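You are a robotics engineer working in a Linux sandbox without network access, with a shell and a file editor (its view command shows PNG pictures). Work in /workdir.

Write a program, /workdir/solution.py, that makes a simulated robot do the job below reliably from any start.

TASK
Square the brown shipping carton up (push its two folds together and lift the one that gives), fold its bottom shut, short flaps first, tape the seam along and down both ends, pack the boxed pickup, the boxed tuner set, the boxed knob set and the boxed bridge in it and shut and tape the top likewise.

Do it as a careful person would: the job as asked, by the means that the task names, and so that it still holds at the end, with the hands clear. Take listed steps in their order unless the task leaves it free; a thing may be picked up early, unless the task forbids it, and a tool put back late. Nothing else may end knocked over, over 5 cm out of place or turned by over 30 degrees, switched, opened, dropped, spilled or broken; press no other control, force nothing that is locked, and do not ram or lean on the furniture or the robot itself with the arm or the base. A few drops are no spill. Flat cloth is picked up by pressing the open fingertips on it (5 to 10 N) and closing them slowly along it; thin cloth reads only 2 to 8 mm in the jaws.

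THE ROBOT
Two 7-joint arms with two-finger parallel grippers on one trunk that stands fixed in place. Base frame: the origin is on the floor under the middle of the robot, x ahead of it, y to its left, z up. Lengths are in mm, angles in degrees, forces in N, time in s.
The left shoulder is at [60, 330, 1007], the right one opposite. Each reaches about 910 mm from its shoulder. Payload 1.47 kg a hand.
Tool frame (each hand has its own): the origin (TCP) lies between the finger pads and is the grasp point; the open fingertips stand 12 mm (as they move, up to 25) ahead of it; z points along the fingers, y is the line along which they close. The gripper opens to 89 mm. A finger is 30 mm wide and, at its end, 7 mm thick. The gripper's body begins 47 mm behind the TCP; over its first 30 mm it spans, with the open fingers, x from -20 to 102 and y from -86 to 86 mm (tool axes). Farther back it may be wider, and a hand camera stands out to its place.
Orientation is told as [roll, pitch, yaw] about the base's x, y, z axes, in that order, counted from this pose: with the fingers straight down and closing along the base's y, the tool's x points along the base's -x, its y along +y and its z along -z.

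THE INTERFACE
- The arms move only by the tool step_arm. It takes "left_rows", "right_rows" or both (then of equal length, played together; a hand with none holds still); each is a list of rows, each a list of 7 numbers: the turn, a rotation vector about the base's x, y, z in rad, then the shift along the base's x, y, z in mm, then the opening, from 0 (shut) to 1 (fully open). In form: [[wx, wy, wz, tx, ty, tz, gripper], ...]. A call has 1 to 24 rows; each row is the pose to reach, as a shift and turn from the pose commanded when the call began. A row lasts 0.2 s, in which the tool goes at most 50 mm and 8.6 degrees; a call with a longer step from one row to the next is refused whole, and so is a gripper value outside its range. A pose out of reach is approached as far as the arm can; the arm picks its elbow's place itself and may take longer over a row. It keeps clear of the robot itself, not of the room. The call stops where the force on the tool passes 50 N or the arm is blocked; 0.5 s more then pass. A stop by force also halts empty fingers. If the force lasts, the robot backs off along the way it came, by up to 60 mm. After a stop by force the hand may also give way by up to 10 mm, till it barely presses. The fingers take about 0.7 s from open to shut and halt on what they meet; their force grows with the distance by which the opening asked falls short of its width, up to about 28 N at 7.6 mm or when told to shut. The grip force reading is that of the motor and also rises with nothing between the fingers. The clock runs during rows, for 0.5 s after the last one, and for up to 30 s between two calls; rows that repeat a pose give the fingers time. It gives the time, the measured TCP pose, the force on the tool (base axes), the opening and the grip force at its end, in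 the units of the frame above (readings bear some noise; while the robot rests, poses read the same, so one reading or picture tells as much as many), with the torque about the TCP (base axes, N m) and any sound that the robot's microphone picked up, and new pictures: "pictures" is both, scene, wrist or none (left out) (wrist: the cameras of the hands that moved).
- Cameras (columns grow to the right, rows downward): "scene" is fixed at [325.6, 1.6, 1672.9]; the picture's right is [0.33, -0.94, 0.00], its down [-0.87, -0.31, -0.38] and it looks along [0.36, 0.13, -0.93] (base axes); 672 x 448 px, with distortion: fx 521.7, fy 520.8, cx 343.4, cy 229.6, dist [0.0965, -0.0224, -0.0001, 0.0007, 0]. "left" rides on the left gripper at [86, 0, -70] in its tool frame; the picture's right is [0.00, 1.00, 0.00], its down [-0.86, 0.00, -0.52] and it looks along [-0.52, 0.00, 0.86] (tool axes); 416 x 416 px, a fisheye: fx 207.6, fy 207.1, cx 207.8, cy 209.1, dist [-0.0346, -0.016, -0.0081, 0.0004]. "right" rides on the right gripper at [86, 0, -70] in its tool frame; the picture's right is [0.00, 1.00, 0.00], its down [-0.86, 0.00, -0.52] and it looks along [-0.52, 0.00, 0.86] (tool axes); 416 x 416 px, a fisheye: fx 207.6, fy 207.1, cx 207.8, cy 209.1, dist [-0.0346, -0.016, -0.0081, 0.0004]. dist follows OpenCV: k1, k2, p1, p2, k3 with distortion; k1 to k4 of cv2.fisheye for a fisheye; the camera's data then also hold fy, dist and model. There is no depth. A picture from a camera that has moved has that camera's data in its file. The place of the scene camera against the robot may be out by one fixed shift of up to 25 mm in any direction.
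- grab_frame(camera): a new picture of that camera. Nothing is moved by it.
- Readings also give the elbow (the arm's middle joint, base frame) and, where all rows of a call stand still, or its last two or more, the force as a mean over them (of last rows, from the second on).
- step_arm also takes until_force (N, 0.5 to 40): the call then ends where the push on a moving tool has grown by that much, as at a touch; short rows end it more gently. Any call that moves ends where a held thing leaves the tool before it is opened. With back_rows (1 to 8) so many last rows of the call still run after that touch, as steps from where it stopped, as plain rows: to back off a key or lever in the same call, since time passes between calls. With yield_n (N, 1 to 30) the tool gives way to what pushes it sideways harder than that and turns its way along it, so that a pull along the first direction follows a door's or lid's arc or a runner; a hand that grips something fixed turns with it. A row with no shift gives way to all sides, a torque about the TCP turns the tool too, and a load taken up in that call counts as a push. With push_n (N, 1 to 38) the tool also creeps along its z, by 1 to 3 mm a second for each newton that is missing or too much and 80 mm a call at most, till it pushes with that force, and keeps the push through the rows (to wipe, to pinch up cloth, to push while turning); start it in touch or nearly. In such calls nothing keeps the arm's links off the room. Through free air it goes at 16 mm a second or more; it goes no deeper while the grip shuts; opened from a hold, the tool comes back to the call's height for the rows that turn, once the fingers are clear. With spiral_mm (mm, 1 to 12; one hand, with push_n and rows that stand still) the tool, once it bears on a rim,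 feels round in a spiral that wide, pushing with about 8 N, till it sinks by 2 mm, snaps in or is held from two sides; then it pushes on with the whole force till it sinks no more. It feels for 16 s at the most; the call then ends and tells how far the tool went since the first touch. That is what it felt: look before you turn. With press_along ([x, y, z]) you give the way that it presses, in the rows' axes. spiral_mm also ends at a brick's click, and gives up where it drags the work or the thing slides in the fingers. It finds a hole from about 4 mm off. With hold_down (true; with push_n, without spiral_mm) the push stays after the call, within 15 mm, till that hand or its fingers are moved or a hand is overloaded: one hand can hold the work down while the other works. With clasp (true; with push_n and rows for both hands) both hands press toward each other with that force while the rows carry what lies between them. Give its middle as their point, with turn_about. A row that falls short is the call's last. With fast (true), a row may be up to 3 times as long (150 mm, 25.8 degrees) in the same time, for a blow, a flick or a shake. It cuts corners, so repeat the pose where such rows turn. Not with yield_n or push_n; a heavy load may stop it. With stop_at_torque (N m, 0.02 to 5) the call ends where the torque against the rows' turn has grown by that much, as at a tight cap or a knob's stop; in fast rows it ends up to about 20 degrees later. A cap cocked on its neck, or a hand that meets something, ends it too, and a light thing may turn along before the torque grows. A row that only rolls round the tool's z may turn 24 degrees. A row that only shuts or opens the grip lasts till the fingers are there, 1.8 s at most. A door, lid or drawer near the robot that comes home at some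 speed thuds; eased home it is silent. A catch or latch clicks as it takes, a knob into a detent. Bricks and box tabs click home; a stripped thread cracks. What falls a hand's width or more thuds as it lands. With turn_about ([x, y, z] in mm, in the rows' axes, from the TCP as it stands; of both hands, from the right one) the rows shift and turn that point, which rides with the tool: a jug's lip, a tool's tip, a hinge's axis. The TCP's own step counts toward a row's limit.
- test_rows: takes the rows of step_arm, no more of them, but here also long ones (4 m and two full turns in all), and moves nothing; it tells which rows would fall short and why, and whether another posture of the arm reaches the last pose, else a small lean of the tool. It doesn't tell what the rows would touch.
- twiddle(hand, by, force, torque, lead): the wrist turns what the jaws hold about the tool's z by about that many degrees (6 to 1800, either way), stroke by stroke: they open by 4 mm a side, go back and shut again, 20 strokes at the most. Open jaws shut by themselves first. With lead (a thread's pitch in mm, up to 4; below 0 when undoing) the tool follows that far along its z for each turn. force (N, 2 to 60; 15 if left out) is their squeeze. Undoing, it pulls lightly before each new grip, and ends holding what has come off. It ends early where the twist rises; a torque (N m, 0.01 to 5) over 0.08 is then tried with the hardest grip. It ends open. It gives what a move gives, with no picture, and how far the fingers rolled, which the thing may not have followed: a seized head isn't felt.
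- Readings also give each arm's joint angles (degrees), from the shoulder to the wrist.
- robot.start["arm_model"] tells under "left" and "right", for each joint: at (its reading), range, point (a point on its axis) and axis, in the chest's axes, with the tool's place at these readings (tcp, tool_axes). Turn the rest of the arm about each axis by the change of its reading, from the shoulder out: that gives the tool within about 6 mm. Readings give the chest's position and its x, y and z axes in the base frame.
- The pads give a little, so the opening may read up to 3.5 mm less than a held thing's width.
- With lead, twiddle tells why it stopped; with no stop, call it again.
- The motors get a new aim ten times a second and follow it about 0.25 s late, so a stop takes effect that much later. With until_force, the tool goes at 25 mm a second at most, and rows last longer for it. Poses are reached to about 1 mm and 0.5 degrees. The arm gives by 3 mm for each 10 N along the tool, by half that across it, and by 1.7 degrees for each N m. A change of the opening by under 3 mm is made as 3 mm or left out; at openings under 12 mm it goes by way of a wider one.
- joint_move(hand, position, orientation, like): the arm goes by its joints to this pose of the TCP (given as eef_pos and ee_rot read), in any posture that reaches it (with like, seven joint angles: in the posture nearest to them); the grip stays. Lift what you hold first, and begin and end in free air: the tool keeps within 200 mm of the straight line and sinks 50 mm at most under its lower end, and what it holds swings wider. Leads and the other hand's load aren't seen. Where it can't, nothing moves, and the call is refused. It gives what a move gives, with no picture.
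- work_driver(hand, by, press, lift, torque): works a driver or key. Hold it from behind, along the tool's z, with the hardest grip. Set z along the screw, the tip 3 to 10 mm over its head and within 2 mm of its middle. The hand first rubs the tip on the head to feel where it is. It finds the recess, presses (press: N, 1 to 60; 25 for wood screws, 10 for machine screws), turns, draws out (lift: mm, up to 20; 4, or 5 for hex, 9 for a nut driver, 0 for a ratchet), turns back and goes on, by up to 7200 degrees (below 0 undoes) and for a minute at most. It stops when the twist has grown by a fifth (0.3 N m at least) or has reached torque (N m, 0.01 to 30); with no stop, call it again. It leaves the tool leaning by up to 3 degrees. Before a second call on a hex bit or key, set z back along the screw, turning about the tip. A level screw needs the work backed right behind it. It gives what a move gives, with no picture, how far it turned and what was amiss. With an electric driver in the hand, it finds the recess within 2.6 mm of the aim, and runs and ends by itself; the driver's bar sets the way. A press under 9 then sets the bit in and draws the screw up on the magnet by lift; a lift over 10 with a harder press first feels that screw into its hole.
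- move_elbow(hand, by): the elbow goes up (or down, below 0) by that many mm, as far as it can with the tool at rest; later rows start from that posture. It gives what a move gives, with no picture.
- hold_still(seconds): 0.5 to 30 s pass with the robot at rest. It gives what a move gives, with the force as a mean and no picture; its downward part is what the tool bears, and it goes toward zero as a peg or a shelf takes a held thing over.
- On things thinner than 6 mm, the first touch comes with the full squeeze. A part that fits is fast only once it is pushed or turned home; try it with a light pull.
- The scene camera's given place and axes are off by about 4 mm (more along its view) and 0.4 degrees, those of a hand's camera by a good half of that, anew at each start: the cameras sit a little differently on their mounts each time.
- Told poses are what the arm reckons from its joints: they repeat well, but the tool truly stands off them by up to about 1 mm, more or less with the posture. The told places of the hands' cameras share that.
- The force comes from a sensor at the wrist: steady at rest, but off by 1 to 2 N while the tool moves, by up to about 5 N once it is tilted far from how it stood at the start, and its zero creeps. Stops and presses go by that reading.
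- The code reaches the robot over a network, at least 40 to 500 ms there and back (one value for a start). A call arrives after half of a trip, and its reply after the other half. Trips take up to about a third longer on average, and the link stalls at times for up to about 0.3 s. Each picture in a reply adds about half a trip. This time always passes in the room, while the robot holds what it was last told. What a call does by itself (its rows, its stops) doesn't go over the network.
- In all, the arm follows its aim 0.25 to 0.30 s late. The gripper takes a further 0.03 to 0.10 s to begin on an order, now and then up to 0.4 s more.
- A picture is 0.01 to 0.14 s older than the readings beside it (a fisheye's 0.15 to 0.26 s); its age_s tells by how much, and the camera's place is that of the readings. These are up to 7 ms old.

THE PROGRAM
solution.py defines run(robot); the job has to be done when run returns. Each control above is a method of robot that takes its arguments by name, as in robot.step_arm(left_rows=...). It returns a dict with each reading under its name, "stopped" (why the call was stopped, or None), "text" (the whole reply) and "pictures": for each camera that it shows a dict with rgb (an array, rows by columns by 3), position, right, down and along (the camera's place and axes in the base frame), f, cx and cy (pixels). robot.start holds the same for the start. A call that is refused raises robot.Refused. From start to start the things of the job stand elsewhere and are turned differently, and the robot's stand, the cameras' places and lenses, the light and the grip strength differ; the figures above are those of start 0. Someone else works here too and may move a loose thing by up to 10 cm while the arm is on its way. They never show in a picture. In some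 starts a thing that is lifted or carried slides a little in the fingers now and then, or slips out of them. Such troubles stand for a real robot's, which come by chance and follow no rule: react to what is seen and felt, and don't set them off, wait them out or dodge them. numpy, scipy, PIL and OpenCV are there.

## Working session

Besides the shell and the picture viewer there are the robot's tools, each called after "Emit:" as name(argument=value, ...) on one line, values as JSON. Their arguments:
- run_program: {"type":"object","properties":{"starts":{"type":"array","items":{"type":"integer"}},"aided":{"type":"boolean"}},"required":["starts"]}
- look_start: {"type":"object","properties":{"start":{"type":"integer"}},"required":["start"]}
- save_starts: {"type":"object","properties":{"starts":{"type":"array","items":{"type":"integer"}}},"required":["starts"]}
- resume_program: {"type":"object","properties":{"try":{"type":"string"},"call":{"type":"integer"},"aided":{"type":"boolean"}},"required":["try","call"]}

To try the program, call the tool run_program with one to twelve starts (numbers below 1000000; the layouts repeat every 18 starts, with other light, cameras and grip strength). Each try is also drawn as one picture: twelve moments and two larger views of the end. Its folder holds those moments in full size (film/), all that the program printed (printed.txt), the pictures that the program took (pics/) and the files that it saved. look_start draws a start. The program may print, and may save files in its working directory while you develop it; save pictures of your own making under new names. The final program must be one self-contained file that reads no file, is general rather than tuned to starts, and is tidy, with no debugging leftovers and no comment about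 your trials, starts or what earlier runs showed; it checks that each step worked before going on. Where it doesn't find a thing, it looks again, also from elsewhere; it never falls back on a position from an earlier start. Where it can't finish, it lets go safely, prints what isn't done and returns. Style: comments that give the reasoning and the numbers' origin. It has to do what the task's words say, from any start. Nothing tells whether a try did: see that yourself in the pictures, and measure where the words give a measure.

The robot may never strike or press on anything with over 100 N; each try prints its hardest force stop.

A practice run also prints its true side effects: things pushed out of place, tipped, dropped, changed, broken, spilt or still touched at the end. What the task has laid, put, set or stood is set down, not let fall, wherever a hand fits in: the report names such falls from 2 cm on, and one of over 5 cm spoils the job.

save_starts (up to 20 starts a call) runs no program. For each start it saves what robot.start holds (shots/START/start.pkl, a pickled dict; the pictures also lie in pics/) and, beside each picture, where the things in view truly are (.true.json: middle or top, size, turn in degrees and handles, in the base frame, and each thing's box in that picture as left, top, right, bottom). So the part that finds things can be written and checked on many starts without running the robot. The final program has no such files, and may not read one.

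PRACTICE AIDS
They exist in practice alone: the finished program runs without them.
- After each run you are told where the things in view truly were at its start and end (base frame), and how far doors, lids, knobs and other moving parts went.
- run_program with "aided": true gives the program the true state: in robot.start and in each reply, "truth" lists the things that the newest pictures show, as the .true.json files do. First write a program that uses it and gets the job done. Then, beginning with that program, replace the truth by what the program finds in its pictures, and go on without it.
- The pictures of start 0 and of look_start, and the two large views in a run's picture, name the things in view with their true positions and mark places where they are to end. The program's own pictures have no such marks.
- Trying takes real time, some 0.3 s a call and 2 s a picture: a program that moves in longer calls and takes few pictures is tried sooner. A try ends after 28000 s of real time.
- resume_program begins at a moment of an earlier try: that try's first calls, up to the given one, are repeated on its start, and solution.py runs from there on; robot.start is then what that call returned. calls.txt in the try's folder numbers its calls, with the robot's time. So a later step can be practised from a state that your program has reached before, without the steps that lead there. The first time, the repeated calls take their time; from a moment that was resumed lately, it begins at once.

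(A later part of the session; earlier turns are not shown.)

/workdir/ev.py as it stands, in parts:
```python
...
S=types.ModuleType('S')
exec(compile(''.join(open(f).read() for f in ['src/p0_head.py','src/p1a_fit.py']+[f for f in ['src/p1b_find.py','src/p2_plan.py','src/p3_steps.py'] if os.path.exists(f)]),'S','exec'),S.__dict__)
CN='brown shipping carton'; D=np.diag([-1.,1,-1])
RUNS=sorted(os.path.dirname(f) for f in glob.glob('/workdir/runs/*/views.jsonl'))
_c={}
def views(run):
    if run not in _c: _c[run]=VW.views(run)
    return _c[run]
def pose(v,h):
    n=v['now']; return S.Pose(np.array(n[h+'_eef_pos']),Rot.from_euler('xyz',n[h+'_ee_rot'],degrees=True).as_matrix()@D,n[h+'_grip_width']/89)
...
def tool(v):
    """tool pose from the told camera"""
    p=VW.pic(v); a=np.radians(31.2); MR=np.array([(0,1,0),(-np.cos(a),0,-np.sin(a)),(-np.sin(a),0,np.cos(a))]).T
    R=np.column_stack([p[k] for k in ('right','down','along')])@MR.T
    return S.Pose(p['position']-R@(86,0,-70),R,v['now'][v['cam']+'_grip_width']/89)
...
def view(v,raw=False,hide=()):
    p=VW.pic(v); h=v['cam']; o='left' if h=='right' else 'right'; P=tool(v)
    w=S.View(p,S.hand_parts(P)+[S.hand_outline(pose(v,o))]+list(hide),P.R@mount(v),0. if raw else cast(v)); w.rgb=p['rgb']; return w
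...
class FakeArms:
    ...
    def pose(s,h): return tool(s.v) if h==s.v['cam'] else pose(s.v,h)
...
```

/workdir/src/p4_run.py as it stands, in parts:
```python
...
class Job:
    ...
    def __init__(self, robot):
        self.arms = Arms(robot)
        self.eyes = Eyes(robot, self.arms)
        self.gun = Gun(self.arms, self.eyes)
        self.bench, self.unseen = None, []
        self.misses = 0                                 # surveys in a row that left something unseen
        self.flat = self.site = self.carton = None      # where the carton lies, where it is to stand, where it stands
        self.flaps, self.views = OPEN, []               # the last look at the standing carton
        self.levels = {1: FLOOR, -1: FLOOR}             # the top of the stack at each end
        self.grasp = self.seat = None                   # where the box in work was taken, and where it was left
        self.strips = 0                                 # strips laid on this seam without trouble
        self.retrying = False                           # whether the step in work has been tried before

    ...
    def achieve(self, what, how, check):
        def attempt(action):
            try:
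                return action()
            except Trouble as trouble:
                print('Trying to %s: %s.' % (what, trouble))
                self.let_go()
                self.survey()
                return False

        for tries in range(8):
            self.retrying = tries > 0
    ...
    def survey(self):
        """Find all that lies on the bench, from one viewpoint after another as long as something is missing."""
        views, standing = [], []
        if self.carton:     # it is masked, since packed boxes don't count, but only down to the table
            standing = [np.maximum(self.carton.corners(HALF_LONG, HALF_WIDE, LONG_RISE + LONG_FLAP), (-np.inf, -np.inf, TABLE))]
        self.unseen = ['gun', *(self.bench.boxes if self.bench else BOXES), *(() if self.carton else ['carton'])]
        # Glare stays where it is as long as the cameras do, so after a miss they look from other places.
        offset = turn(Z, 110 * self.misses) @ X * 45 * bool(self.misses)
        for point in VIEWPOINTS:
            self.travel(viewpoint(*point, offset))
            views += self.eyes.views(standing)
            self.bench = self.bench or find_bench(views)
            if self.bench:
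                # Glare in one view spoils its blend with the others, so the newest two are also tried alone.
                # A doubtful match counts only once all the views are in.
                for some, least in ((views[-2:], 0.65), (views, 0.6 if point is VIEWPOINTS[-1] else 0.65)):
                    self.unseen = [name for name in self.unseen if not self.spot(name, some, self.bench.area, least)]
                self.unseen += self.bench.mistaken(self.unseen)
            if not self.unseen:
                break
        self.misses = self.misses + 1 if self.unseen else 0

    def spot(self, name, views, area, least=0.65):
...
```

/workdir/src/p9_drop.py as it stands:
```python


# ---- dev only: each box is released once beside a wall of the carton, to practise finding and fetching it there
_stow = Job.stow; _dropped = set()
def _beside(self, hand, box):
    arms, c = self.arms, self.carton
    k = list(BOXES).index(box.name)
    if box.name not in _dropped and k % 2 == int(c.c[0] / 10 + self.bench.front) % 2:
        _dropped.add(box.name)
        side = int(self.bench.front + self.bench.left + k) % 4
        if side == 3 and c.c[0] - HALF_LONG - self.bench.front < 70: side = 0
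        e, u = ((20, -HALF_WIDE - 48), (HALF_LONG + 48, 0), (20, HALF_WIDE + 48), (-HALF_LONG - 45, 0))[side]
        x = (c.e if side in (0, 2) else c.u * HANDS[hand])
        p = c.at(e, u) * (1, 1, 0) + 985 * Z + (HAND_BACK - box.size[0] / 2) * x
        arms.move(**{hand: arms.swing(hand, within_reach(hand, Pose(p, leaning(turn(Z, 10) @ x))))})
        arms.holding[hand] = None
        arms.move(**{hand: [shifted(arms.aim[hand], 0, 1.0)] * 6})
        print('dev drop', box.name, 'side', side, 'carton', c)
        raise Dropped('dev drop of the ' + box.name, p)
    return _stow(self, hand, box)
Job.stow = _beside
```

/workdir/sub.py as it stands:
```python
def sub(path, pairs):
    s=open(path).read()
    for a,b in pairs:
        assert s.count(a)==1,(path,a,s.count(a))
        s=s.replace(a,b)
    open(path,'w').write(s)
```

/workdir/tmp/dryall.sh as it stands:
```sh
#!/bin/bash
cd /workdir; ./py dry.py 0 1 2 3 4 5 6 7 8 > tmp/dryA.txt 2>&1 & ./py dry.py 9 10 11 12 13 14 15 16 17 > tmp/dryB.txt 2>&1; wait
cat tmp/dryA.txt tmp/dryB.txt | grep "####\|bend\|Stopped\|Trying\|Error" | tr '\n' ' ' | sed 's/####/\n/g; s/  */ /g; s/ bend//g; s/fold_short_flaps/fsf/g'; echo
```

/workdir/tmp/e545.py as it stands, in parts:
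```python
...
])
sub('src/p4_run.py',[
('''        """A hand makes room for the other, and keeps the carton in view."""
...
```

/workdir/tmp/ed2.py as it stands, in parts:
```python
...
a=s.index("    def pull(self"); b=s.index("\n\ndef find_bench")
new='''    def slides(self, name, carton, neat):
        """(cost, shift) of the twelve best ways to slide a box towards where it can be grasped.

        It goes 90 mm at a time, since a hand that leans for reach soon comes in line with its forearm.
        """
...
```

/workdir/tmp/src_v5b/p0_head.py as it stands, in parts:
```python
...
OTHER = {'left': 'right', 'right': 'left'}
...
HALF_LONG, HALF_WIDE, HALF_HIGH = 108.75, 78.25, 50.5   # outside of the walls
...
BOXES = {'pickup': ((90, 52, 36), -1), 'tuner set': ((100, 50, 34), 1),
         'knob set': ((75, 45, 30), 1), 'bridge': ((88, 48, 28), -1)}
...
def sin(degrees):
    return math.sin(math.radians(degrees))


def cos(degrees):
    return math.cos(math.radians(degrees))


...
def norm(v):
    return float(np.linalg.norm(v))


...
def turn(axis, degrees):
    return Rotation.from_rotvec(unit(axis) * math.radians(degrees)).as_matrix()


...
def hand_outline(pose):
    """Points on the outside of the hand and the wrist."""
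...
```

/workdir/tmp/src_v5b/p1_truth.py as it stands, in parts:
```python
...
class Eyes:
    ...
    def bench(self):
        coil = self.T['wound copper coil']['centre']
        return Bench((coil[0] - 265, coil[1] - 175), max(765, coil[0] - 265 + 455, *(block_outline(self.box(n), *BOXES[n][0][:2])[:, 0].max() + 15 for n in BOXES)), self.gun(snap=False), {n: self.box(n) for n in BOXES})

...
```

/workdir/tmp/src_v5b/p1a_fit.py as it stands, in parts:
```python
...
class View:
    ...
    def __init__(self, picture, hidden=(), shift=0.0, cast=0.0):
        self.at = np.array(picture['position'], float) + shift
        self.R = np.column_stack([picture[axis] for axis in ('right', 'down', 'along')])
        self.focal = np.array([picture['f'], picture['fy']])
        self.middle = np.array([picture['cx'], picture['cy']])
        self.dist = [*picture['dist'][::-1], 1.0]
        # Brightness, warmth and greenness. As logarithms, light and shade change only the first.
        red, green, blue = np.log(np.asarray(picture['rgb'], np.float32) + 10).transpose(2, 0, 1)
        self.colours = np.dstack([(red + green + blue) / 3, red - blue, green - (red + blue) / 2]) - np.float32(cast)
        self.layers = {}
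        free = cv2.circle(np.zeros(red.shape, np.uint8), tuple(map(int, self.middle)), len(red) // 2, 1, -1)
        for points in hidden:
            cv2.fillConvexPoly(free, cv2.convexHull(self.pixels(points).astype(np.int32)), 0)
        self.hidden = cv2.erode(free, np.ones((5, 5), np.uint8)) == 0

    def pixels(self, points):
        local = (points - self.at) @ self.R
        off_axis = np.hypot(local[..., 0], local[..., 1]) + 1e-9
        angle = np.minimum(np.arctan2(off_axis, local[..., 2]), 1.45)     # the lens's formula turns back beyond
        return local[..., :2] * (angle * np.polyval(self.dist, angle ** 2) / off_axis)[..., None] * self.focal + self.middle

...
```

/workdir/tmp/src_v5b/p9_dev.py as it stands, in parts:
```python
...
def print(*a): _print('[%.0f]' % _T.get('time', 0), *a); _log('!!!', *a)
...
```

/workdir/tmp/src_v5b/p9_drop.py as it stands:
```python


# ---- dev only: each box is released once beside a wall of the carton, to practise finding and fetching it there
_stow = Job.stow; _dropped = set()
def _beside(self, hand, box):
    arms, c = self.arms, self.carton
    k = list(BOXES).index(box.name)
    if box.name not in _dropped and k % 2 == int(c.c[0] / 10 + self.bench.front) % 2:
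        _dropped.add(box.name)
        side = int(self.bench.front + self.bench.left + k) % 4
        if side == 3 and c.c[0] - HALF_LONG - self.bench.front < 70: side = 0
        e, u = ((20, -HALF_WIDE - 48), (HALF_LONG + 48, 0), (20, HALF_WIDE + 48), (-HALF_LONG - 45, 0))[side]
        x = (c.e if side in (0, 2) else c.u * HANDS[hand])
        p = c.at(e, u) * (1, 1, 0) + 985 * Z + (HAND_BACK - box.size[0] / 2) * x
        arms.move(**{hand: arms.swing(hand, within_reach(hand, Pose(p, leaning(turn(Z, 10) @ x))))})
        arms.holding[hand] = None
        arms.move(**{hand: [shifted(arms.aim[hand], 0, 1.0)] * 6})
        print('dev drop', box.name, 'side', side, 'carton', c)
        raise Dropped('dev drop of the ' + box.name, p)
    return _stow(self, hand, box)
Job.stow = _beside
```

```bash
cd /workdir && tmp/dryall.sh; cat > tmp/e546.py <<'E'
from sub import sub
sub('src/p9_drop.py',[
("side = int(self.bench.front + self.bench.left + k) % 4\n        if side == 3 and c.c[0] - HALF_LONG - self.bench.front < 70: side = 0",
 "side = (3, 0, 4, 2, 3, 4)[int(self.bench.front + self.bench.left + k) % 6]\n        if side == 3 and c.c[0] - HALF_LONG - self.bench.front < 60: side = 0"),
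("(-HALF_LONG - 45, 0))[side]","(-HALF_LONG - 45, 0), (20 * BOXES[box.name][1], -15))[side]"),
("x = (c.e if side in (0, 2) else","x = (c.e if side in (0, 2, 4) else"),
])
E
./py tmp/e546.py; ./mka.sh src/p9_dev.py src/p9_drop.py
```

```text
 start 0 
 start 1 
 start 2 ! hold_shut l -5 27 72 ! tape l -2 21 61 
 start 3 ! square_up r 6 35 94 
 start 4 
 start 5 ! hold_shut l 9 -3 81 ! fsf l 9 22 -59 
 start 6 ! fsf l -9 91 -16 ! fold l -17 91 -18 
 start 7 
 start 8 
 start 9 
 start 10 
 start 11 ! fsf l -11 95 -9 ! fold l -18 96 -11 ! go l 6 19 -8 
 start 12 ! fsf l -10 92 -17 ! fold l -17 92 -18 ! go l 8 15 -17 
 start 13 
 start 14 
 start 16 ! hold_shut l 7 11 109 ! fsf l 0 82 -36 ! fold l -8 103 -37 ! go l 7 29 -35 ! tape l 8 12 104 
 start 17 
built
```

Emit:
run_program(starts=[266,267,268,269,270,271], aided=true)

```text
start 266: the program ran to its end; ended at 791 s after 389 calls; force stops 0; side effects: none; picture: runs/092_start266/film.png
truly, at the start (base frame, mm): boxed pickup middle [705.0, 253.0, 758.0], turned -5.0 degrees; brown shipping carton inside top [484.0, 194.0, 818.0], turned -114.0 degrees; boxed tuner set middle [712.0, -35.0, 757.0], turned -177.0 degrees; boxed knob set middle [775.0, 82.0, 755.0], turned -47.0 degrees; boxed bridge middle [749.0, -136.0, 754.0], turned 140.0 degrees; red tape gun middle [489.0, -223.0, 769.0], turned 4.0 degrees; brown shipping carton left bottom flap middle [459.0, 238.0, 748.0], turned to 0.0 degrees (shut 90.0, open 0.0); brown shipping carton front bottom flap middle [444.0, 212.0, 742.0], turned to 0.0 degrees (shut 90.0, open 0.0); brown shipping carton left wall middle [537.0, 204.0, 748.0], turned to 2.0 degrees (shut 90.0, open 0.0); brown shipping carton back top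 flap middle [546.0, 3.0, 751.0], turned to 0.0 degrees (shut 90.0, open 0.0); brown shipping carton back wall middle [465.0, 39.0, 751.0], turned to 178.0 degrees (shut 90.0, open 0.0); brown shipping carton right bottom flap middle [375.0, 45.0, 744.0], turned to -0.0 degrees (shut 90.0, open 0.0); brown shipping carton back bottom flap middle [384.0, 74.0, 751.0], turned to 0.0 degrees (shut 90.0, open 0.0); brown shipping carton left top flap middle [615.0, 170.0, 748.0], turned to 0.0 degrees (shut 90.0, open 0.0); brown shipping carton front top flap middle [607.0, 140.0, 742.0], turned to 0.0 degrees (shut 90.0, open 0.0); wound copper coil middle [605.0, 500.0, 746.0], turned -90.0 degrees
truly, at the end (base frame, mm): brown shipping carton middle [459.0, 176.0, 792.0], turned -7.0 degrees; brown shipping carton right top flap middle [521.0, 90.0, 839.0], turned to 90.0 degrees (shut 90.0, open 0.0); brown shipping carton back top flap middle [450.0, 61.0, 843.0], turned to 90.2 degrees (shut 90.0, open 0.0); brown shipping carton right wall middle [559.0, 87.0, 792.0], turned to 88.2 degrees (shut 90.0, open 0.0); brown shipping carton left top flap middle [384.0, 109.0, 839.0], turned to 90.0 degrees (shut 90.0, open 0.0); brown shipping carton left wall middle [346.0, 112.0, 792.0], turned to 88.2 degrees (shut 90.0, open 0.0); brown shipping carton front top flap middle [455.0, 138.0, 843.0], turned to 90.3 degrees (shut 90.0, open 0.0); brown shipping carton back wall middle [446.0, 23.0, 792.0], turned to 91.8 degrees (shut 90.0, open 0.0); red tape gun middle [488.0, -224.0, 769.0], turned 5.0 degrees; carton leaflet middle [948.0, 98.0, 873.0], turned -94.0 degrees
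truly, parts that move: brown shipping carton left bottom flap turns from 90 (shut) to 0 (open) degrees: 0 at the start, 0 to 123.8 on the way, 89.7 at the end; brown shipping carton front bottom flap turns from 90 (shut) to 0 (open) degrees: 0 at the start, -0.8 to 90.3 on the way, 90 at the end; brown shipping carton left wall turns from 90 (shut) to 0 (open) degrees: 2 at the start, 2 to 135 on the way, 88.2 at the end; brown shipping carton back top flap turns from 90 (shut) to 0 (open) degrees: 0 at the start, -1 to 90.3 on the way, 90.2 at the end; brown shipping carton back wall turns from 90 (shut) to 0 (open) degrees: 178 at the start, 45 to 178 on the way, 91.8 at the end; brown shipping carton right bottom flap turns from 90 (shut) to 0 (open) degrees: -0 at the start, -0 to 123.2 on the way, 89.9 at the end; brown shipping carton back bottom flap turns from 90 (shut) to 0 (open) degrees: 0 at the start, -0.5 to 90.3 on the way, 90 at the end; brown shipping carton left top flap turns from 90 (shut) to 0 (open) degrees: 0 at the start, -0.1 to 108.9 on the way, 90 at the end
[376] dev drop tuner set side 0 carton (449, 100) turned -6
[400] Trying to pack the tuner set: dev drop of the tuner set.

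start 267: the program ran to its end; ended at 917 s after 400 calls; force stops 0; side effects: order pickup was dropped, not set down; boxed pickup was let fall 19 cm into its place; picture: runs/092_start267/film.png
truly, at the start (base frame, mm): boxed pickup middle [587.0, 227.0, 758.0], turned -99.0 degrees; brown shipping carton inside top [528.0, 37.0, 818.0], turned -96.0 degrees; boxed tuner set middle [713.0, 159.0, 757.0], turned 161.0 degrees; boxed knob set middle [758.0, -66.0, 755.0], turned 126.0 degrees; boxed bridge middle [754.0, -226.0, 754.0], turned 87.0 degrees; brown shipping carton back bottom flap middle [468.0, -107.0, 751.0], turned to 0.0 degrees (shut 90.0, open 0.0); brown shipping carton back wall middle [556.0, -117.0, 751.0], turned to 178.0 degrees (shut 90.0, open 0.0); red tape gun middle [550.0, -334.0, 769.0], turned -5.0 degrees; brown shipping carton left bottom flap middle [491.0, 71.0, 748.0], turned to 0.0 degrees (shut 90.0, open 0.0); brown shipping carton back top flap middle [644.0, -127.0, 751.0], turned to 0.0 degrees (shut 90.0, open 0.0); brown shipping carton front bottom flap middle [484.0, 42.0, 742.0], turned to 0.0 degrees (shut 90.0, open 0.0); brown shipping carton left wall middle [576.0, 62.0, 748.0], turned to 2.0 degrees (shut 90.0, open 0.0); brown shipping carton front top flap middle [661.0, 22.0, 742.0], turned to 0.0 degrees (shut 90.0, open 0.0); wound copper coil middle [605.0, 400.0, 746.0], turned -90.0 degrees; brown shipping carton left top flap middle [660.0, 52.0, 748.0], turned to 0.0 degrees (shut 90.0, open 0.0)
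truly, at the end (base frame, mm): brown shipping carton middle [459.0, -66.0, 792.0], turned -19.0 degrees; boxed pickup middle [416.0, -152.0, 764.0], turned 165.0 degrees; brown shipping carton inside top [434.0, -139.0, 748.0], turned -19.0 degrees; boxed tuner set middle [486.0, -156.0, 786.0], turned 164.0 degrees; boxed knob set middle [704.0, -47.0, 755.0], turned 126.0 degrees; boxed bridge middle [754.0, -226.0, 754.0], turned 87.0 degrees; brown shipping carton right top flap middle [538.0, -174.0, 877.0], turned to -0.2 degrees (shut 90.0, open 0.0); brown shipping carton back top flap middle [414.0, -213.0, 881.0], turned to 0.5 degrees (shut 90.0, open 0.0); brown shipping carton front top flap middle [459.0, -66.0, 881.0], turned to -0.8 degrees (shut 90.0, open 0.0); brown shipping carton right wall middle [538.0, -174.0, 792.0], turned to 88.1 degrees (shut 90.0, open 0.0); brown shipping carton left top flap middle [335.0, -105.0, 877.0], turned to 0.0 degrees (shut 90.0, open 0.0); brown shipping carton back wall middle [414.0, -213.0, 792.0], turned to 91.9 degrees (shut 90.0, open 0.0); brown shipping carton right bottom flap middle [501.0, -163.0, 746.0], turned to 89.8 degrees (shut 90.0, open 0.0); red tape gun middle [548.0, -334.0, 769.0], turned -4.0 degrees; brown shipping carton back bottom flap middle [426.0, -177.0, 742.0], turned to 90.1 degrees (shut 90.0, open 0.0); brown shipping carton left wall middle [335.0, -105.0, 792.0], turned to 88.1 degrees (shut 90.0, open 0.0)
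truly, parts that move: brown shipping carton back bottom flap turns from 90 (shut) to 0 (open) degrees: 0 at the start, -0.5 to 90.3 on the way, 90.1 at the end; brown shipping carton back wall turns from 90 (shut) to 0 (open) degrees: 178 at the start, 45 to 178 on the way, 91.9 at the end; brown shipping carton left bottom flap turns from 90 (shut) to 0 (open) degrees: 0 at the start, 0 to 125.6 on the way, 89.8 at the end; brown shipping carton back top flap turns from 90 (shut) to 0 (open) degrees: 0 at the start, -1 to 1 on the way, 0.5 at the end; brown shipping carton front bottom flap turns from 90 (shut) to 0 (open) degrees: 0 at the start, -0.9 to 90.3 on the way, 90.1 at the end; brown shipping carton left wall turns from 90 (shut) to 0 (open) degrees: 2 at the start, 2 to 135 on the way, 88.1 at the end; brown shipping carton front top flap turns from 90 (shut) to 0 (open) degrees: 0 at the start, -0.8 to 2.8 on the way, -0.8 at the end; brown shipping carton left top flap turns from 90 (shut) to 0 (open) degrees: 0 at the start, 0 to 0 on the way, 0 at the end
[336] dev drop pickup side 4 carton (499, 30) turned -11
[402] Trying to pack the pickup: dev drop of the pickup.
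[519] The pickup is not to be made out in the carton, but it was last over it and is nowhere else.
[538] dev drop tuner set side 2 carton (501, 26) turned -12
[556] Trying to pack the tuner set: dev drop of the tuner set.
[696] Trying to pack the knob set: the knob set is no longer where it was.
[725] Trying to pack the knob set: the knob set is no longer where it was.
[755] Trying to pack the knob set: the knob set is no longer where it was.
[781] Trying to pack the knob set: the knob set is no longer where it was.
[812] Trying to pack the knob set: the knob set is no longer where it was.
[841] Trying to pack the knob set: the knob set is no longer where it was.
[871] Trying to pack the knob set: the knob set is no longer where it was.
[902] Trying to pack the knob set: the knob set is no longer where it was.
[916] Stopped: eight tries to pack the knob set failed. Not done: pack the knob set; pack the bridge; fold the short top flaps; fold the long top flaps; tape the top; put the gun back.

start 268: the program ran to its end; ended at 1263 s after 653 calls; force stops 0; side effects: order pickup was dropped, not set down; order bridge was dropped, not set down; boxed pickup was let fall 19 cm into its place; boxed bridge was let fall 13 cm into its place; picture: runs/092_start268/film.png
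truly, at the start (base frame, mm): boxed pickup middle [678.0, 92.0, 758.0], turned -100.0 degrees; brown shipping carton inside top [590.0, -99.0, 818.0], turned -94.0 degrees; boxed tuner set middle [801.0, -31.0, 757.0], turned -91.0 degrees; boxed knob set middle [812.0, -165.0, 755.0], turned -103.0 degrees; boxed bridge middle [777.0, -304.0, 754.0], turned -92.0 degrees; brown shipping carton back bottom flap middle [535.0, -246.0, 751.0], turned to 0.0 degrees (shut 90.0, open 0.0); brown shipping carton back wall middle [624.0, -252.0, 751.0], turned to 178.0 degrees (shut 90.0, open 0.0); red tape gun middle [662.0, -428.0, 769.0], turned -1.0 degrees; brown shipping carton back top flap middle [713.0, -258.0, 751.0], turned to 0.0 degrees (shut 90.0, open 0.0); brown shipping carton front bottom flap middle [546.0, -96.0, 742.0], turned to 0.0 degrees (shut 90.0, open 0.0); brown shipping carton left bottom flap middle [552.0, -67.0, 748.0], turned to 0.0 degrees (shut 90.0, open 0.0); brown shipping carton left wall middle [636.0, -72.0, 748.0], turned to 2.0 degrees (shut 90.0, open 0.0); brown shipping carton front top flap middle [723.0, -108.0, 742.0], turned to 0.0 degrees (shut 90.0, open 0.0); brown shipping carton left top flap middle [721.0, -78.0, 748.0], turned to 0.0 degrees (shut 90.0, open 0.0); wound copper coil middle [705.0, 300.0, 746.0], turned -90.0 degrees; flat ceramic magnet middle [755.0, 300.0, 743.0], turned -90.0 degrees
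truly, at the end (base frame, mm): brown shipping carton middle [603.0, 245.0, 793.0], turned -5.0 degrees; boxed tuner set middle [646.0, 172.0, 787.0], turned -180.0 degrees; brown shipping carton back top flap middle [588.0, 110.0, 877.0], turned to 28.5 degrees (shut 90.0, open 0.0); brown shipping carton front top flap middle [600.0, 217.0, 869.0], turned to 48.0 degrees (shut 90.0, open 0.0); brown shipping carton left top flap middle [526.0, 174.0, 842.0], turned to 85.8 degrees (shut 90.0, open 0.0); brown shipping carton right top flap middle [663.0, 163.0, 841.0], turned to 87.7 degrees (shut 90.0, open 0.0); brown shipping carton back wall middle [586.0, 92.0, 792.0], turned to 89.0 degrees (shut 90.0, open 0.0); brown shipping carton left wall middle [488.0, 178.0, 793.0], turned to 91.0 degrees (shut 90.0, open 0.0); brown shipping carton front bottom flap middle [599.0, 207.0, 742.0], turned to 89.8 degrees (shut 90.0, open 0.0); wound copper coil middle [705.0, 300.0, 746.0], turned -90.0 degrees; brown shipping carton right bottom flap middle [663.0, 163.0, 746.0], turned to 89.7 degrees (shut 90.0, open 0.0); flat ceramic magnet middle [755.0, 300.0, 743.0], turned -90.0 degrees; brass baseplate middle [720.0, 430.0, 749.0], turned -90.0 degrees; steel pole piece middle [911.0, 252.0, 756.0], turned -90.0 degrees; steel pole piece middle [911.0, 284.0, 756.0], turned -90.0 degrees; steel pole piece middle [911.0, 316.0, 756.0], turned -90.0 degrees
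truly, parts that move: brown shipping carton back bottom flap turns from 90 (shut) to 0 (open) degrees: 0 at the start, -1.3 to 90.3 on the way, 89.8 at the end; brown shipping carton back wall turns from 90 (shut) to 0 (open) degrees: 178 at the start, 45 to 178 on the way, 89 at the end; brown shipping carton back top flap turns from 90 (shut) to 0 (open) degrees: 0 at the start, -1 to 89.9 on the way, 28.5 at the end; brown shipping carton front bottom flap turns from 90 (shut) to 0 (open) degrees: 0 at the start, -1.5 to 90.3 on the way, 89.8 at the end; brown shipping carton left bottom flap turns from 90 (shut) to 0 (open) degrees: 0 at the start, 0 to 123.1 on the way, 89.6 at the end; brown shipping carton left wall turns from 90 (shut) to 0 (open) degrees: 2 at the start, 2 to 135 on the way, 91 at the end; brown shipping carton front top flap turns from 90 (shut) to 0 (open) degrees: 0 at the start, -1.1 to 89.7 on the way, 48 at the end; brown shipping carton left top flap turns from 90 (shut) to 0 (open) degrees: 0 at the start, 0 to 89.5 on the way, 85.8 at the end
[207] Trying to tape the bottom: the blade did not cut the tape.
[324] dev drop pickup side 4 carton (550, -50) turned -6
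[374] Trying to pack the pickup: dev drop of the pickup.
[466] The pickup is not to be made out in the carton, but it was last over it and is nowhere else.
[523] Trying to pack the tuner set: the tuner set left the left hand.
[548] dev drop tuner set side 2 carton (553, -52) turned -7
[565] Trying to pack the tuner set: dev drop of the tuner set.
[738] The tuner set is not to be made out in the carton, but it was last over it and is nowhere else.
[775] dev drop knob set side 0 carton (529, -159) turned -12
[792] Trying to pack the knob set: dev drop of the knob set.
[917] dev drop bridge side 4 carton (572, 31) turned -12
[959] Trying to pack the bridge: dev drop of the bridge.
[1026] The bridge is not to be made out in the carton, but it was last over it and is nowhere else.
[1263] Stopped: eight tries to fold the long top flaps failed. Not done: fold the long top flaps; tape the top; put the gun back.

start 269: the program ran to its end; ended at 827 s after 428 calls; force stops 0; side effects: order bridge was dropped, not set down; boxed bridge was let fall 16 cm into its place; picture: runs/092_start269/film.png
truly, at the start (base frame, mm): boxed pickup middle [654.0, 246.0, 758.0], turned -99.0 degrees; brown shipping carton inside top [552.0, 77.0, 818.0], turned -107.0 degrees; boxed tuner set middle [807.0, 145.0, 757.0], turned -100.0 degrees; boxed knob set middle [790.0, 12.0, 755.0], turned 32.0 degrees; boxed bridge middle [810.0, -154.0, 754.0], turned 130.0 degrees; brown shipping carton back bottom flap middle [465.0, -53.0, 751.0], turned to 0.0 degrees (shut 90.0, open 0.0); brown shipping carton back wall middle [550.0, -79.0, 751.0], turned to 178.0 degrees (shut 90.0, open 0.0); brown shipping carton back top flap middle [635.0, -105.0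, 751.0], turned to 0.0 degrees (shut 90.0, open 0.0); red tape gun middle [607.0, -288.0, 769.0], turned -1.0 degrees; brown shipping carton left bottom flap middle [523.0, 118.0, 748.0], turned to 0.0 degrees (shut 90.0, open 0.0); brown shipping carton front bottom flap middle [510.0, 91.0, 742.0], turned to 0.0 degrees (shut 90.0, open 0.0); brown shipping carton left wall middle [604.0, 93.0, 748.0], turned to 2.0 degrees (shut 90.0, open 0.0); brown shipping carton front top flap middle [680.0, 38.0, 742.0], turned to 0.0 degrees (shut 90.0, open 0.0); brown shipping carton left top flap middle [685.0, 68.0, 748.0], turned to 0.0 degrees (shut 90.0, open 0.0)
truly, at the end (base frame, mm): brown shipping carton middle [561.0, 104.0, 792.0], turned -7.0 degrees; brown shipping carton right top flap middle [621.0, 17.0, 839.0], turned to 89.9 degrees (shut 90.0, open 0.0); brown shipping carton back top flap middle [551.0, -12.0, 843.0], turned to 90.2 degrees (shut 90.0, open 0.0); brown shipping carton right wall middle [659.0, 13.0, 792.0], turned to 87.9 degrees (shut 90.0, open 0.0); brown shipping carton left top flap middle [485.0, 37.0, 839.0], turned to 89.9 degrees (shut 90.0, open 0.0); brown shipping carton left wall middle [447.0, 41.0, 792.0], turned to 87.9 degrees (shut 90.0, open 0.0); brown shipping carton front top flap middle [556.0, 66.0, 843.0], turned to 90.3 degrees (shut 90.0, open 0.0); brown shipping carton back wall middle [546.0, -49.0, 792.0], turned to 92.1 degrees (shut 90.0, open 0.0); red tape gun middle [607.0, -289.0, 769.0], turned -1.0 degrees; carton leaflet middle [1049.0, 59.0, 873.0], turned -90.0 degrees
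truly, parts that move: brown shipping carton back bottom flap turns from 90 (shut) to 0 (open) degrees: 0 at the start, -0.2 to 90.3 on the way, 90 at the end; brown shipping carton back wall turns from 90 (shut) to 0 (open) degrees: 178 at the start, 45 to 178 on the way, 92.1 at the end; brown shipping carton back top flap turns from 90 (shut) to 0 (open) degrees: 0 at the start, -1 to 90.2 on the way, 90.2 at the end; brown shipping carton left bottom flap turns from 90 (shut) to 0 (open) degrees: 0 at the start, 0 to 121.2 on the way, 89.7 at the end; brown shipping carton front bottom flap turns from 90 (shut) to 0 (open) degrees: 0 at the start, -0.4 to 90.3 on the way, 90 at the end; brown shipping carton left wall turns from 90 (shut) to 0 (open) degrees: 2 at the start, 2 to 135 on the way, 87.9 at the end; brown shipping carton front top flap turns from 90 (shut) to 0 (open) degrees: 0 at the start, -0.1 to 90.3 on the way, 90.3 at the end; brown shipping carton left top flap turns from 90 (shut) to 0 (open) degrees: 0 at the start, 0 to 110.8 on the way, 89.9 at the end
[539] dev drop bridge side 4 carton (551, 26) turned -7
[586] Trying to pack the bridge: dev drop of the bridge.
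[656] The bridge is not to be made out in the carton, but it was last over it and is nowhere else.

start 270: the program ran to its end; ended at 920 s after 472 calls; force stops 0; side effects: order bridge was dropped, not set down; boxed bridge was let fall 19 cm into its place; picture: runs/092_start270/film.png
truly, at the start (base frame, mm): boxed pickup middle [758.0, 323.0, 758.0], turned 79.0 degrees; brown shipping carton inside top [570.0, 120.0, 818.0], turned -90.0 degrees; boxed tuner set middle [822.0, 186.0, 757.0], turned -99.0 degrees; boxed knob set middle [638.0, 279.0, 755.0], turned 81.0 degrees; boxed bridge middle [824.0, -74.0, 754.0], turned 12.0 degrees; brown shipping carton back bottom flap middle [526.0, -30.0, 751.0], turned to 0.0 degrees (shut 90.0, open 0.0); brown shipping carton left bottom flap middle [530.0, 150.0, 748.0], turned to 0.0 degrees (shut 90.0, open 0.0); brown shipping carton back wall middle [615.0, -30.0, 751.0], turned to 178.0 degrees (shut 90.0, open 0.0); brown shipping carton front bottom flap middle [526.0, 120.0, 742.0], turned to 0.0 degrees (shut 90.0, open 0.0); brown shipping carton left wall middle [615.0, 150.0, 748.0], turned to 2.0 degrees (shut 90.0, open 0.0); red tape gun middle [613.0, -232.0, 769.0], turned 0.0 degrees; brown shipping carton back top flap middle [704.0, -30.0, 751.0], turned to 0.0 degrees (shut 90.0, open 0.0); brown shipping carton left top flap middle [700.0, 150.0, 748.0], turned to 0.0 degrees (shut 90.0, open 0.0); brown shipping carton front top flap middle [704.0, 120.0, 742.0], turned to 0.0 degrees (shut 90.0, open 0.0); wound copper coil middle [705.0, 500.0, 746.0], turned -90.0 degrees; flat ceramic magnet middle [755.0, 500.0, 743.0], turned -90.0 degrees
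truly, at the end (base frame, mm): brown shipping carton middle [560.0, 133.0, 792.0], turned -6.0 degrees; brown shipping carton right top flap middle [623.0, 48.0, 839.0], turned to 90.0 degrees (shut 90.0, open 0.0); brown shipping carton back top flap middle [553.0, 18.0, 843.0], turned to 90.3 degrees (shut 90.0, open 0.0); brown shipping carton right wall middle [661.0, 45.0, 792.0], turned to 87.8 degrees (shut 90.0, open 0.0); brown shipping carton left top flap middle [486.0, 66.0, 839.0], turned to 90.0 degrees (shut 90.0, open 0.0); brown shipping carton left wall middle [448.0, 68.0, 792.0], turned to 87.8 degrees (shut 90.0, open 0.0); brown shipping carton front top flap middle [556.0, 95.0, 843.0], turned to 90.3 degrees (shut 90.0, open 0.0); brown shipping carton back wall middle [549.0, -20.0, 792.0], turned to 92.2 degrees (shut 90.0, open 0.0); red tape gun middle [611.0, -231.0, 769.0], turned 1.0 degrees; carton leaflet middle [1004.0, 30.0, 873.0], turned -90.0 degrees
truly, parts that move: brown shipping carton back bottom flap turns from 90 (shut) to 0 (open) degrees: 0 at the start, -0.1 to 90.3 on the way, 90 at the end; brown shipping carton left bottom flap turns from 90 (shut) to 0 (open) degrees: 0 at the start, 0 to 125.1 on the way, 89.7 at the end; brown shipping carton back wall turns from 90 (shut) to 0 (open) degrees: 178 at the start, 45 to 178 on the way, 92.2 at the end; brown shipping carton front bottom flap turns from 90 (shut) to 0 (open) degrees: 0 at the start, 0 to 90.3 on the way, 90 at the end; brown shipping carton left wall turns from 90 (shut) to 0 (open) degrees: 2 at the start, 2 to 135 on the way, 87.8 at the end; brown shipping carton back top flap turns from 90 (shut) to 0 (open) degrees: 0 at the start, -0.8 to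 90.3 on the way, 90.3 at the end; brown shipping carton left top flap turns from 90 (shut) to 0 (open) degrees: 0 at the start, 0 to 119.4 on the way, 90 at the end; brown shipping carton front top flap turns from 90 (shut) to 0 (open) degrees: 0 at the start, -0.2 to 90.3 on the way, 90.3 at the end
[521] Trying to pack the bridge: the right hand does not feel the surface where it was seen.
[565] dev drop bridge side 4 carton (551, 56) turned -6
[605] Trying to pack the bridge: dev drop of the bridge.
[672] The bridge is not to be made out in the carton, but it was last over it and is nowhere else.
[776] Trying to tape the top: the gun has slid in the jaws.

start 271: the program ran to its end; ended at 985 s after 417 calls; force stops 0; side effects: order knobs was dropped, not set down; order pickup was dropped, not set down; boxed pickup was let fall 19 cm into its place; boxed knob set was let fall 21 cm into its place; picture: runs/092_start271/film.png
truly, at the start (base frame, mm): boxed pickup middle [736.0, 195.0, 758.0], turned -135.0 degrees; brown shipping carton inside top [492.0, 23.0, 818.0], turned -114.0 degrees; boxed tuner set middle [604.0, 268.0, 757.0], turned -77.0 degrees; boxed knob set middle [732.0, 52.0, 755.0], turned 118.0 degrees; boxed bridge middle [710.0, -127.0, 754.0], turned -95.0 degrees; brown shipping carton back wall middle [471.0, -132.0, 751.0], turned to 178.0 degrees (shut 90.0, open 0.0); brown shipping carton back bottom flap middle [390.0, -95.0, 751.0], turned to 0.0 degrees (shut 90.0, open 0.0); brown shipping carton back top flap middle [552.0, -168.0, 751.0], turned to 0.0 degrees (shut 90.0, open 0.0); red tape gun middle [578.0, -278.0, 769.0], turned 1.0 degrees; brown shipping carton front bottom flap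 middle [452.0, 42.0, 742.0], turned to 0.0 degrees (shut 90.0, open 0.0); brown shipping carton left wall middle [545.0, 32.0, 748.0], turned to 2.0 degrees (shut 90.0, open 0.0); brown shipping carton front top flap middle [614.0, -32.0, 742.0], turned to 0.0 degrees (shut 90.0, open 0.0); brown shipping carton left bottom flap middle [468.0, 67.0, 748.0], turned to 0.0 degrees (shut 90.0, open 0.0); brown shipping carton left top flap middle [622.0, -3.0, 748.0], turned to 0.0 degrees (shut 90.0, open 0.0); wound copper coil middle [605.0, 450.0, 746.0], turned -90.0 degrees
truly, at the end (base frame, mm): brown shipping carton middle [515.0, 113.0, 793.0], turned -7.0 degrees; boxed pickup middle [491.0, 21.0, 764.0], turned -1.0 degrees; brown shipping carton inside top [505.0, 37.0, 748.0], turned -7.0 degrees; boxed tuner set middle [560.0, 29.0, 787.0], turned -5.0 degrees; boxed knob set middle [352.0, 71.0, 755.0], turned 134.0 degrees; boxed bridge middle [710.0, -127.0, 754.0], turned -95.0 degrees; brown shipping carton front top flap middle [515.0, 114.0, 881.0], turned to -1.4 degrees (shut 90.0, open 0.0); brown shipping carton right top flap middle [613.0, 23.0, 877.0], turned to 0.2 degrees (shut 90.0, open 0.0); brown shipping carton back top flap middle [500.0, -41.0, 881.0], turned to -1.3 degrees (shut 90.0, open 0.0); brown shipping carton left top flap middle [401.0, 50.0, 877.0], turned to 0.0 degrees (shut 90.0, open 0.0); brown shipping carton right wall middle [613.0, 23.0, 793.0], turned to 88.0 degrees (shut 90.0, open 0.0); brown shipping carton back wall middle [500.0, -40.0, 792.0], turned to 92.0 degrees (shut 90.0, open 0.0); red tape gun middle [578.0, -276.0, 769.0], turned 1.0 degrees; brown shipping carton right bottom flap middle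 [575.0, 27.0, 746.0], turned to 89.7 degrees (shut 90.0, open 0.0); brown shipping carton front bottom flap middle [510.0, 75.0, 742.0], turned to 90.0 degrees (shut 90.0, open 0.0); brown shipping carton left wall middle [401.0, 50.0, 793.0], turned to 88.0 degrees (shut 90.0, open 0.0)
truly, parts that move: brown shipping carton back wall turns from 90 (shut) to 0 (open) degrees: 178 at the start, 45 to 178 on the way, 92 at the end; brown shipping carton back bottom flap turns from 90 (shut) to 0 (open) degrees: 0 at the start, -1 to 90.3 on the way, 89.9 at the end; brown shipping carton back top flap turns from 90 (shut) to 0 (open) degrees: 0 at the start, -1.3 to 1.7 on the way, -1.3 at the end; brown shipping carton front bottom flap turns from 90 (shut) to 0 (open) degrees: 0 at the start, -1.5 to 90.3 on the way, 90 at the end; brown shipping carton left wall turns from 90 (shut) to 0 (open) degrees: 2 at the start, 2 to 135 on the way, 88 at the end; brown shipping carton front top flap turns from 90 (shut) to 0 (open) degrees: 0 at the start, -1.4 to 4.2 on the way, -1.4 at the end; brown shipping carton left bottom flap turns from 90 (shut) to 0 (open) degrees: 0 at the start, 0 to 126.1 on the way, 89.7 at the end; brown shipping carton left top flap turns from 90 (shut) to 0 (open) degrees: 0 at the start, 0 to 0 on the way, 0 at the end
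[332] Trying to pack the pickup: the pickup is no longer where it was.
[365] dev drop pickup side 4 carton (500, 38) turned -5
[433] Trying to pack the pickup: dev drop of the pickup.
[552] The pickup is not to be made out in the carton, but it was last over it and is nowhere else.
[668] The tuner set is not to be made out in the carton, but it was last over it and is nowhere else.
[682] dev drop knob set side 3 carton (508, 33) turned -6
[729] Trying to pack the knob set: dev drop of the knob set.
[757] Trying to pack the knob set: the knob set is no longer where it was.
[792] Trying to pack the knob set: the knob set is no longer where it was.
[827] Trying to pack the knob set: the knob set is no longer where it was.
[863] Trying to pack the knob set: the knob set is no longer where it was.
[897] Trying to pack the knob set: the knob set is no longer where it was.
[931] Trying to pack the knob set: the knob set is no longer where it was.
[964] Trying to pack the knob set: the knob set is no longer where it was.
[984] Stopped: eight tries to pack the knob set failed. Not done: pack the knob set; pack the bridge; fold the short top flaps; fold the long top flaps; tape the top; put the gun back.
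```

```bash
cd /workdir && awk '$1>640 && $1<730' runs/092_start267/dev.txt | cut -c1-170 | grep -v "gun \|bridge"; awk '$1>725 && $1<795' runs/092_start271/dev.txt | cut -c1-170 | grep -v "gun \|bridge"; awk '$1>320 && $1<335' runs/092_start271/dev.txt | cut -c1-170; cat > tmp/t145.py <<'E'
import sys; sys.path.insert(0,'/workdir/tmp')
from ev import *
ims=[]
for run,t0,t1 in eval(sys.argv[1]):
    for v in views(glob.glob('/workdir/runs/'+run+'*')[0]):
        if t0<v['now']['time']<t1 and 'approach' in v['tag']:
            w=view(v); im=w.rgb.copy(); im[w.hidden]//=2; ims.append(im); P=tool(v); print(run,v['now']['time'],v['cam'],P.p.round(),P.R[:,2].round(2),P.R[:,0].round(2),round(P.grip,2))
while len(ims)%4: ims.append(ims[0]*0)
Image.fromarray(np.vstack([np.hstack(ims[i:i+4]) for i in range(0,len(ims),4)])).save('tmp/a.png')
E
./py tmp/t145.py "[('092_start267',685,726),('092_start271',745,793)]"
```

```text
659 _ach.packed.see carton  ((438, -141) turned -18, [0, 0]) [0.39] err +4.4 -1.4 +0.9 z792 tilt90 backB=90 frontB=90 leftB=90 leftW=88 rightB=90 t0.6
676 _ach.pack.fetch.approach.spot box knob set (757, -66) turned 127 [0.78, 0.78, 0.76] err +0.6 +0.2 +0.8 t0.5
680 _ach.pack.fetch.approach.spot box knob set (757, -66) turned 125 [0.77, 0.75, 0.6] err +0.6 +0.5 -0.6 t0.5
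689 _ach.pack.fetch.spot box knob set (703, -46) turned 127 [0.78, 0.78, 0.62] err +1.1 +0.6 +1.1 t0.5
696 _ach.pack.fetch.approach.spot box knob set None [0.18, 0.16, 0.15] true (704, -47) turned 126 t0.4
708 _ach.survey.spot box knob set (704, -48) turned 125 [0.76, 0.76, 0.76] err -0.6 +0.9 -0.6 t0.9
723 _ach.pack.fetch.approach.spot box knob set (703, -48) turned 125 [0.77, 0.71, 0.7] err -0.2 +1.2 -1.1 t0.5
725 _ach.pack.fetch.approach.spot box knob set None [0.25, 0.17, 0.16] true (704, -47) turned 126 t0.4
729 _ach.pack.survey.spot box knob set (352, 71) turned 135 [0.73, 0.69, 0.62] err -0.2 +0.2 +0.6 t1.8
734 _ach.survey.spot box knob set None [0.62, 0.48, 0.46] true (352, 71) turned 134 t1.5
734 _ach.survey.spot box knob set None [0.62, 0.48, 0.46] true (352, 71) turned 134 t1.4
742 _ach.survey.spot box knob set (340, 66) turned 132 [0.66, 0.59, 0.49] err +4.4 +12.4 -2.2 t2.1
757 _ach.pack.fetch.approach.spot box knob set (350, 70) turned 133 [0.79, 0.79, 0.79] err +1.2 +2.2 -0.8 t1.4
769 _ach.survey.spot box knob set None [0.61, 0.48, 0.47] true (352, 71) turned 134 t1.5
769 _ach.survey.spot box knob set None [0.61, 0.48, 0.47] true (352, 71) turned 134 t1.5
777 _ach.survey.spot box knob set (339, 64) turned 135 [0.66, 0.6, 0.48] err +3.5 +14.0 +1.1 t2.3
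792 _ach.pack.fetch.approach.spot box knob set (350, 70) turned 133 [0.78, 0.78, 0.78] err +1.3 +2.2 -1.1 t1.4
329 _ach.pack.fetch.approach.spot box pickup (740, 195) turned -136 [0.67, 0.67, 0.59] err -2.4 +3.0 -0.5 t0.6
332 _ach.pack.fetch.approach.spot box pickup (710, 259) turned -137 [0.7, 0.69, 0.54] err -2.2 +2.1 +0.9 t0.5
092_start267 696.3 right [684. -32. 892.] [ 0.  0. -1.] [-0.6  0.8 -0. ] 0.73
092_start267 722.8 right [686. -33. 889.] [-0. -0. -1.] [-0.58  0.82  0.  ] 0.73
092_start267 725.0 right [689. -31. 810.] [-0. -0. -1.] [-0.58  0.82 -0.  ] 0.73
092_start271 756.7 right [325.  82. 889.] [ 0.  0. -1.] [-0.66  0.75  0.  ] 0.73
092_start271 792.2 right [324.  79. 889.] [-0.  0. -1.] [-0.71  0.7   0.  ] 0.73
```

View /workdir/tmp/a.png

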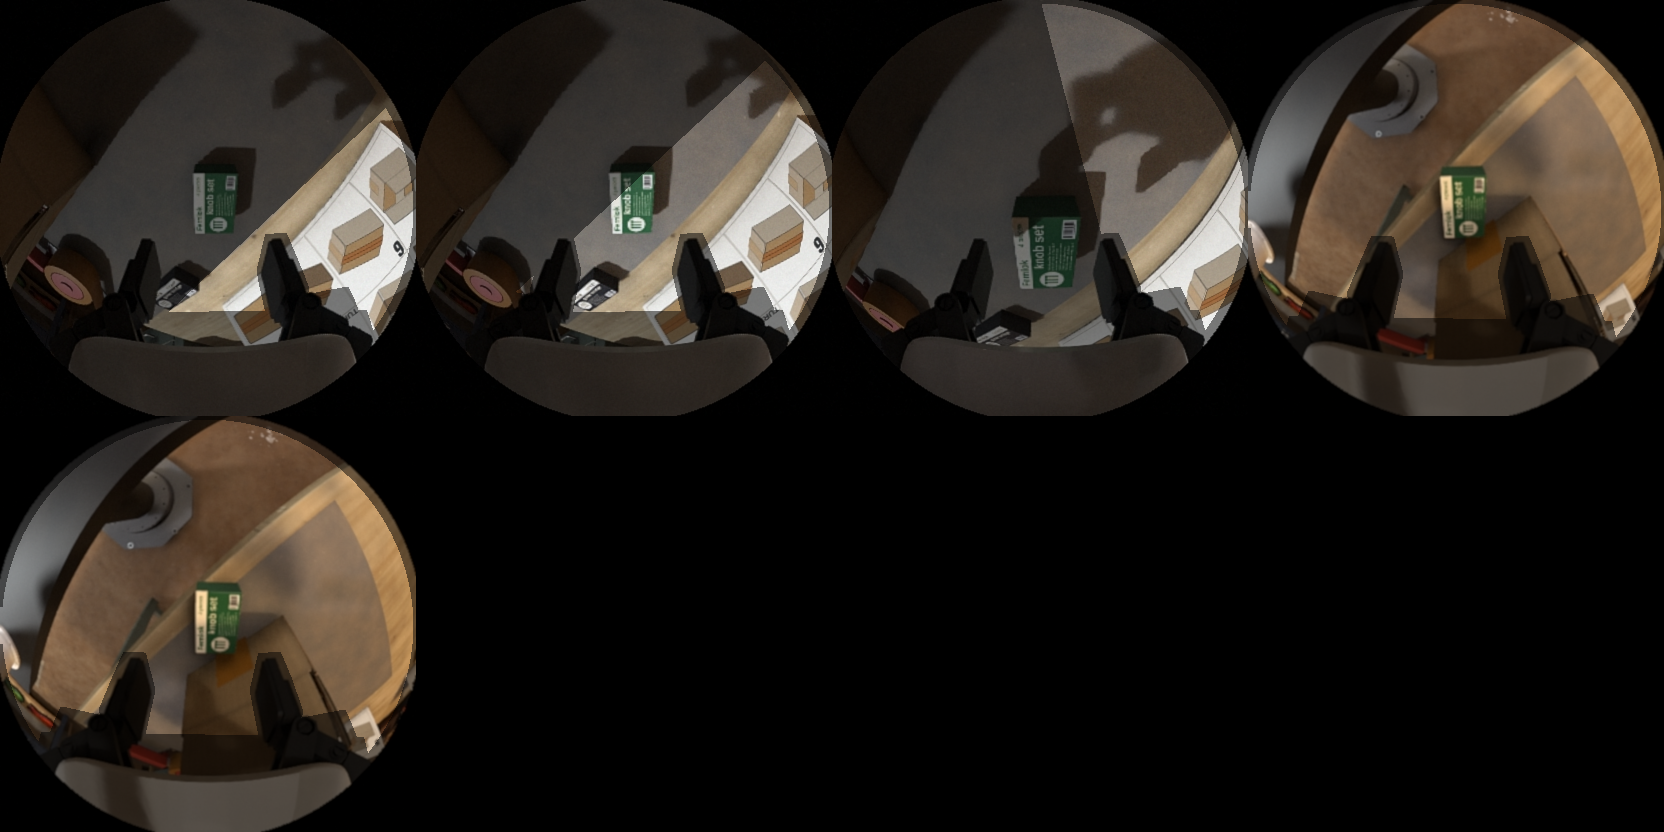

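```bash
cd /workdir && cat > tmp/e547.py <<'E'
from sub import sub
sub('src/p1a_fit.py',[
("""        for points in hidden:
            cv2.fillConvexPoly(free, cv2.convexHull(self.pixels(points).astype(np.int32)), 0)
""","""        for points in hidden:
            ahead = points[(points - self.at) @ self.R[:, 2] > 0]       # those behind would land all round the rim
            if len(ahead):
                cv2.fillConvexPoly(free, cv2.convexHull(self.pixels(ahead).astype(np.int32)), 0)
"""),
])
sub('src/p4_run.py',[
("""        self.misses = 0                                 # surveys in a row that left something unseen
""","""        self.surveys = 0                                # how many have been made
"""),
("""        self.survey()
        while 0 < self.misses < 4:
            self.survey()
""","""        self.survey()
        while self.unseen and self.surveys < 4:
            self.survey()
"""),
("""        # Glare stays where it is as long as the cameras do, so after a miss they look from other places.
        offset = turn(Z, 110 * self.misses) @ X * 45 * bool(self.misses)
""","""        # Glare and misreadings stay as long as the cameras do, so each survey looks from other places.
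        offset = turn(Z, 110 * self.surveys) @ X * 45 * bool(self.surveys)
        self.surveys += 1
"""),
("""        self.misses = self.misses + 1 if self.unseen else 0
""",""),
])
E
./py tmp/e547.py; grep -n "misses" src/p[0-4]*.py; ./py tmp/t145.py "[('092_start267',685,726),('092_start271',745,760)]"
cat > tmp/t146.py <<'E'
# how often did the old mask differ from the new one in dev runs?
import sys; sys.path.insert(0,'/workdir/tmp')
from ev import *
import json, collections
C=collections.Counter(); N=collections.Counter()
a=np.radians(31.2); AL=np.array((-np.sin(a),0,np.cos(a)))
for run in RUNS:
    if not 62<=int(os.path.basename(run)[:3])<=87: continue
    for l in open(run+'/views.jsonl'):
        v=json.loads(l); h=v['cam']; P=pose(v,h); O=S.hand_outline(pose(v,S.OTHER[h]))
        d=O-(P.p+P.R@(86,0,-70)); ang=np.degrees(np.arccos(d@(P.R@AL)/np.linalg.norm(d,axis=1)))
        t=v['tag'].replace('_ach.',''); N[t]+=1
        if ang.max()>150: C[t]+=1
for t in C: print(t,C[t],N[t])
E
./py tmp/t146.py
```

```text
092_start267 696.3 right [684. -32. 892.] [ 0.  0. -1.] [-0.6  0.8 -0. ] 0.73
092_start267 722.8 right [686. -33. 889.] [-0. -0. -1.] [-0.58  0.82  0.  ] 0.73
092_start267 725.0 right [689. -31. 810.] [-0. -0. -1.] [-0.58  0.82 -0.  ] 0.73
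092_start271 756.7 right [325.  82. 889.] [ 0.  0. -1.] [-0.66  0.75  0.  ] 0.73
pack.fetch.approach 167 934
pack.fetch 1 183
pack._tumble.fetch.approach 10 56
```

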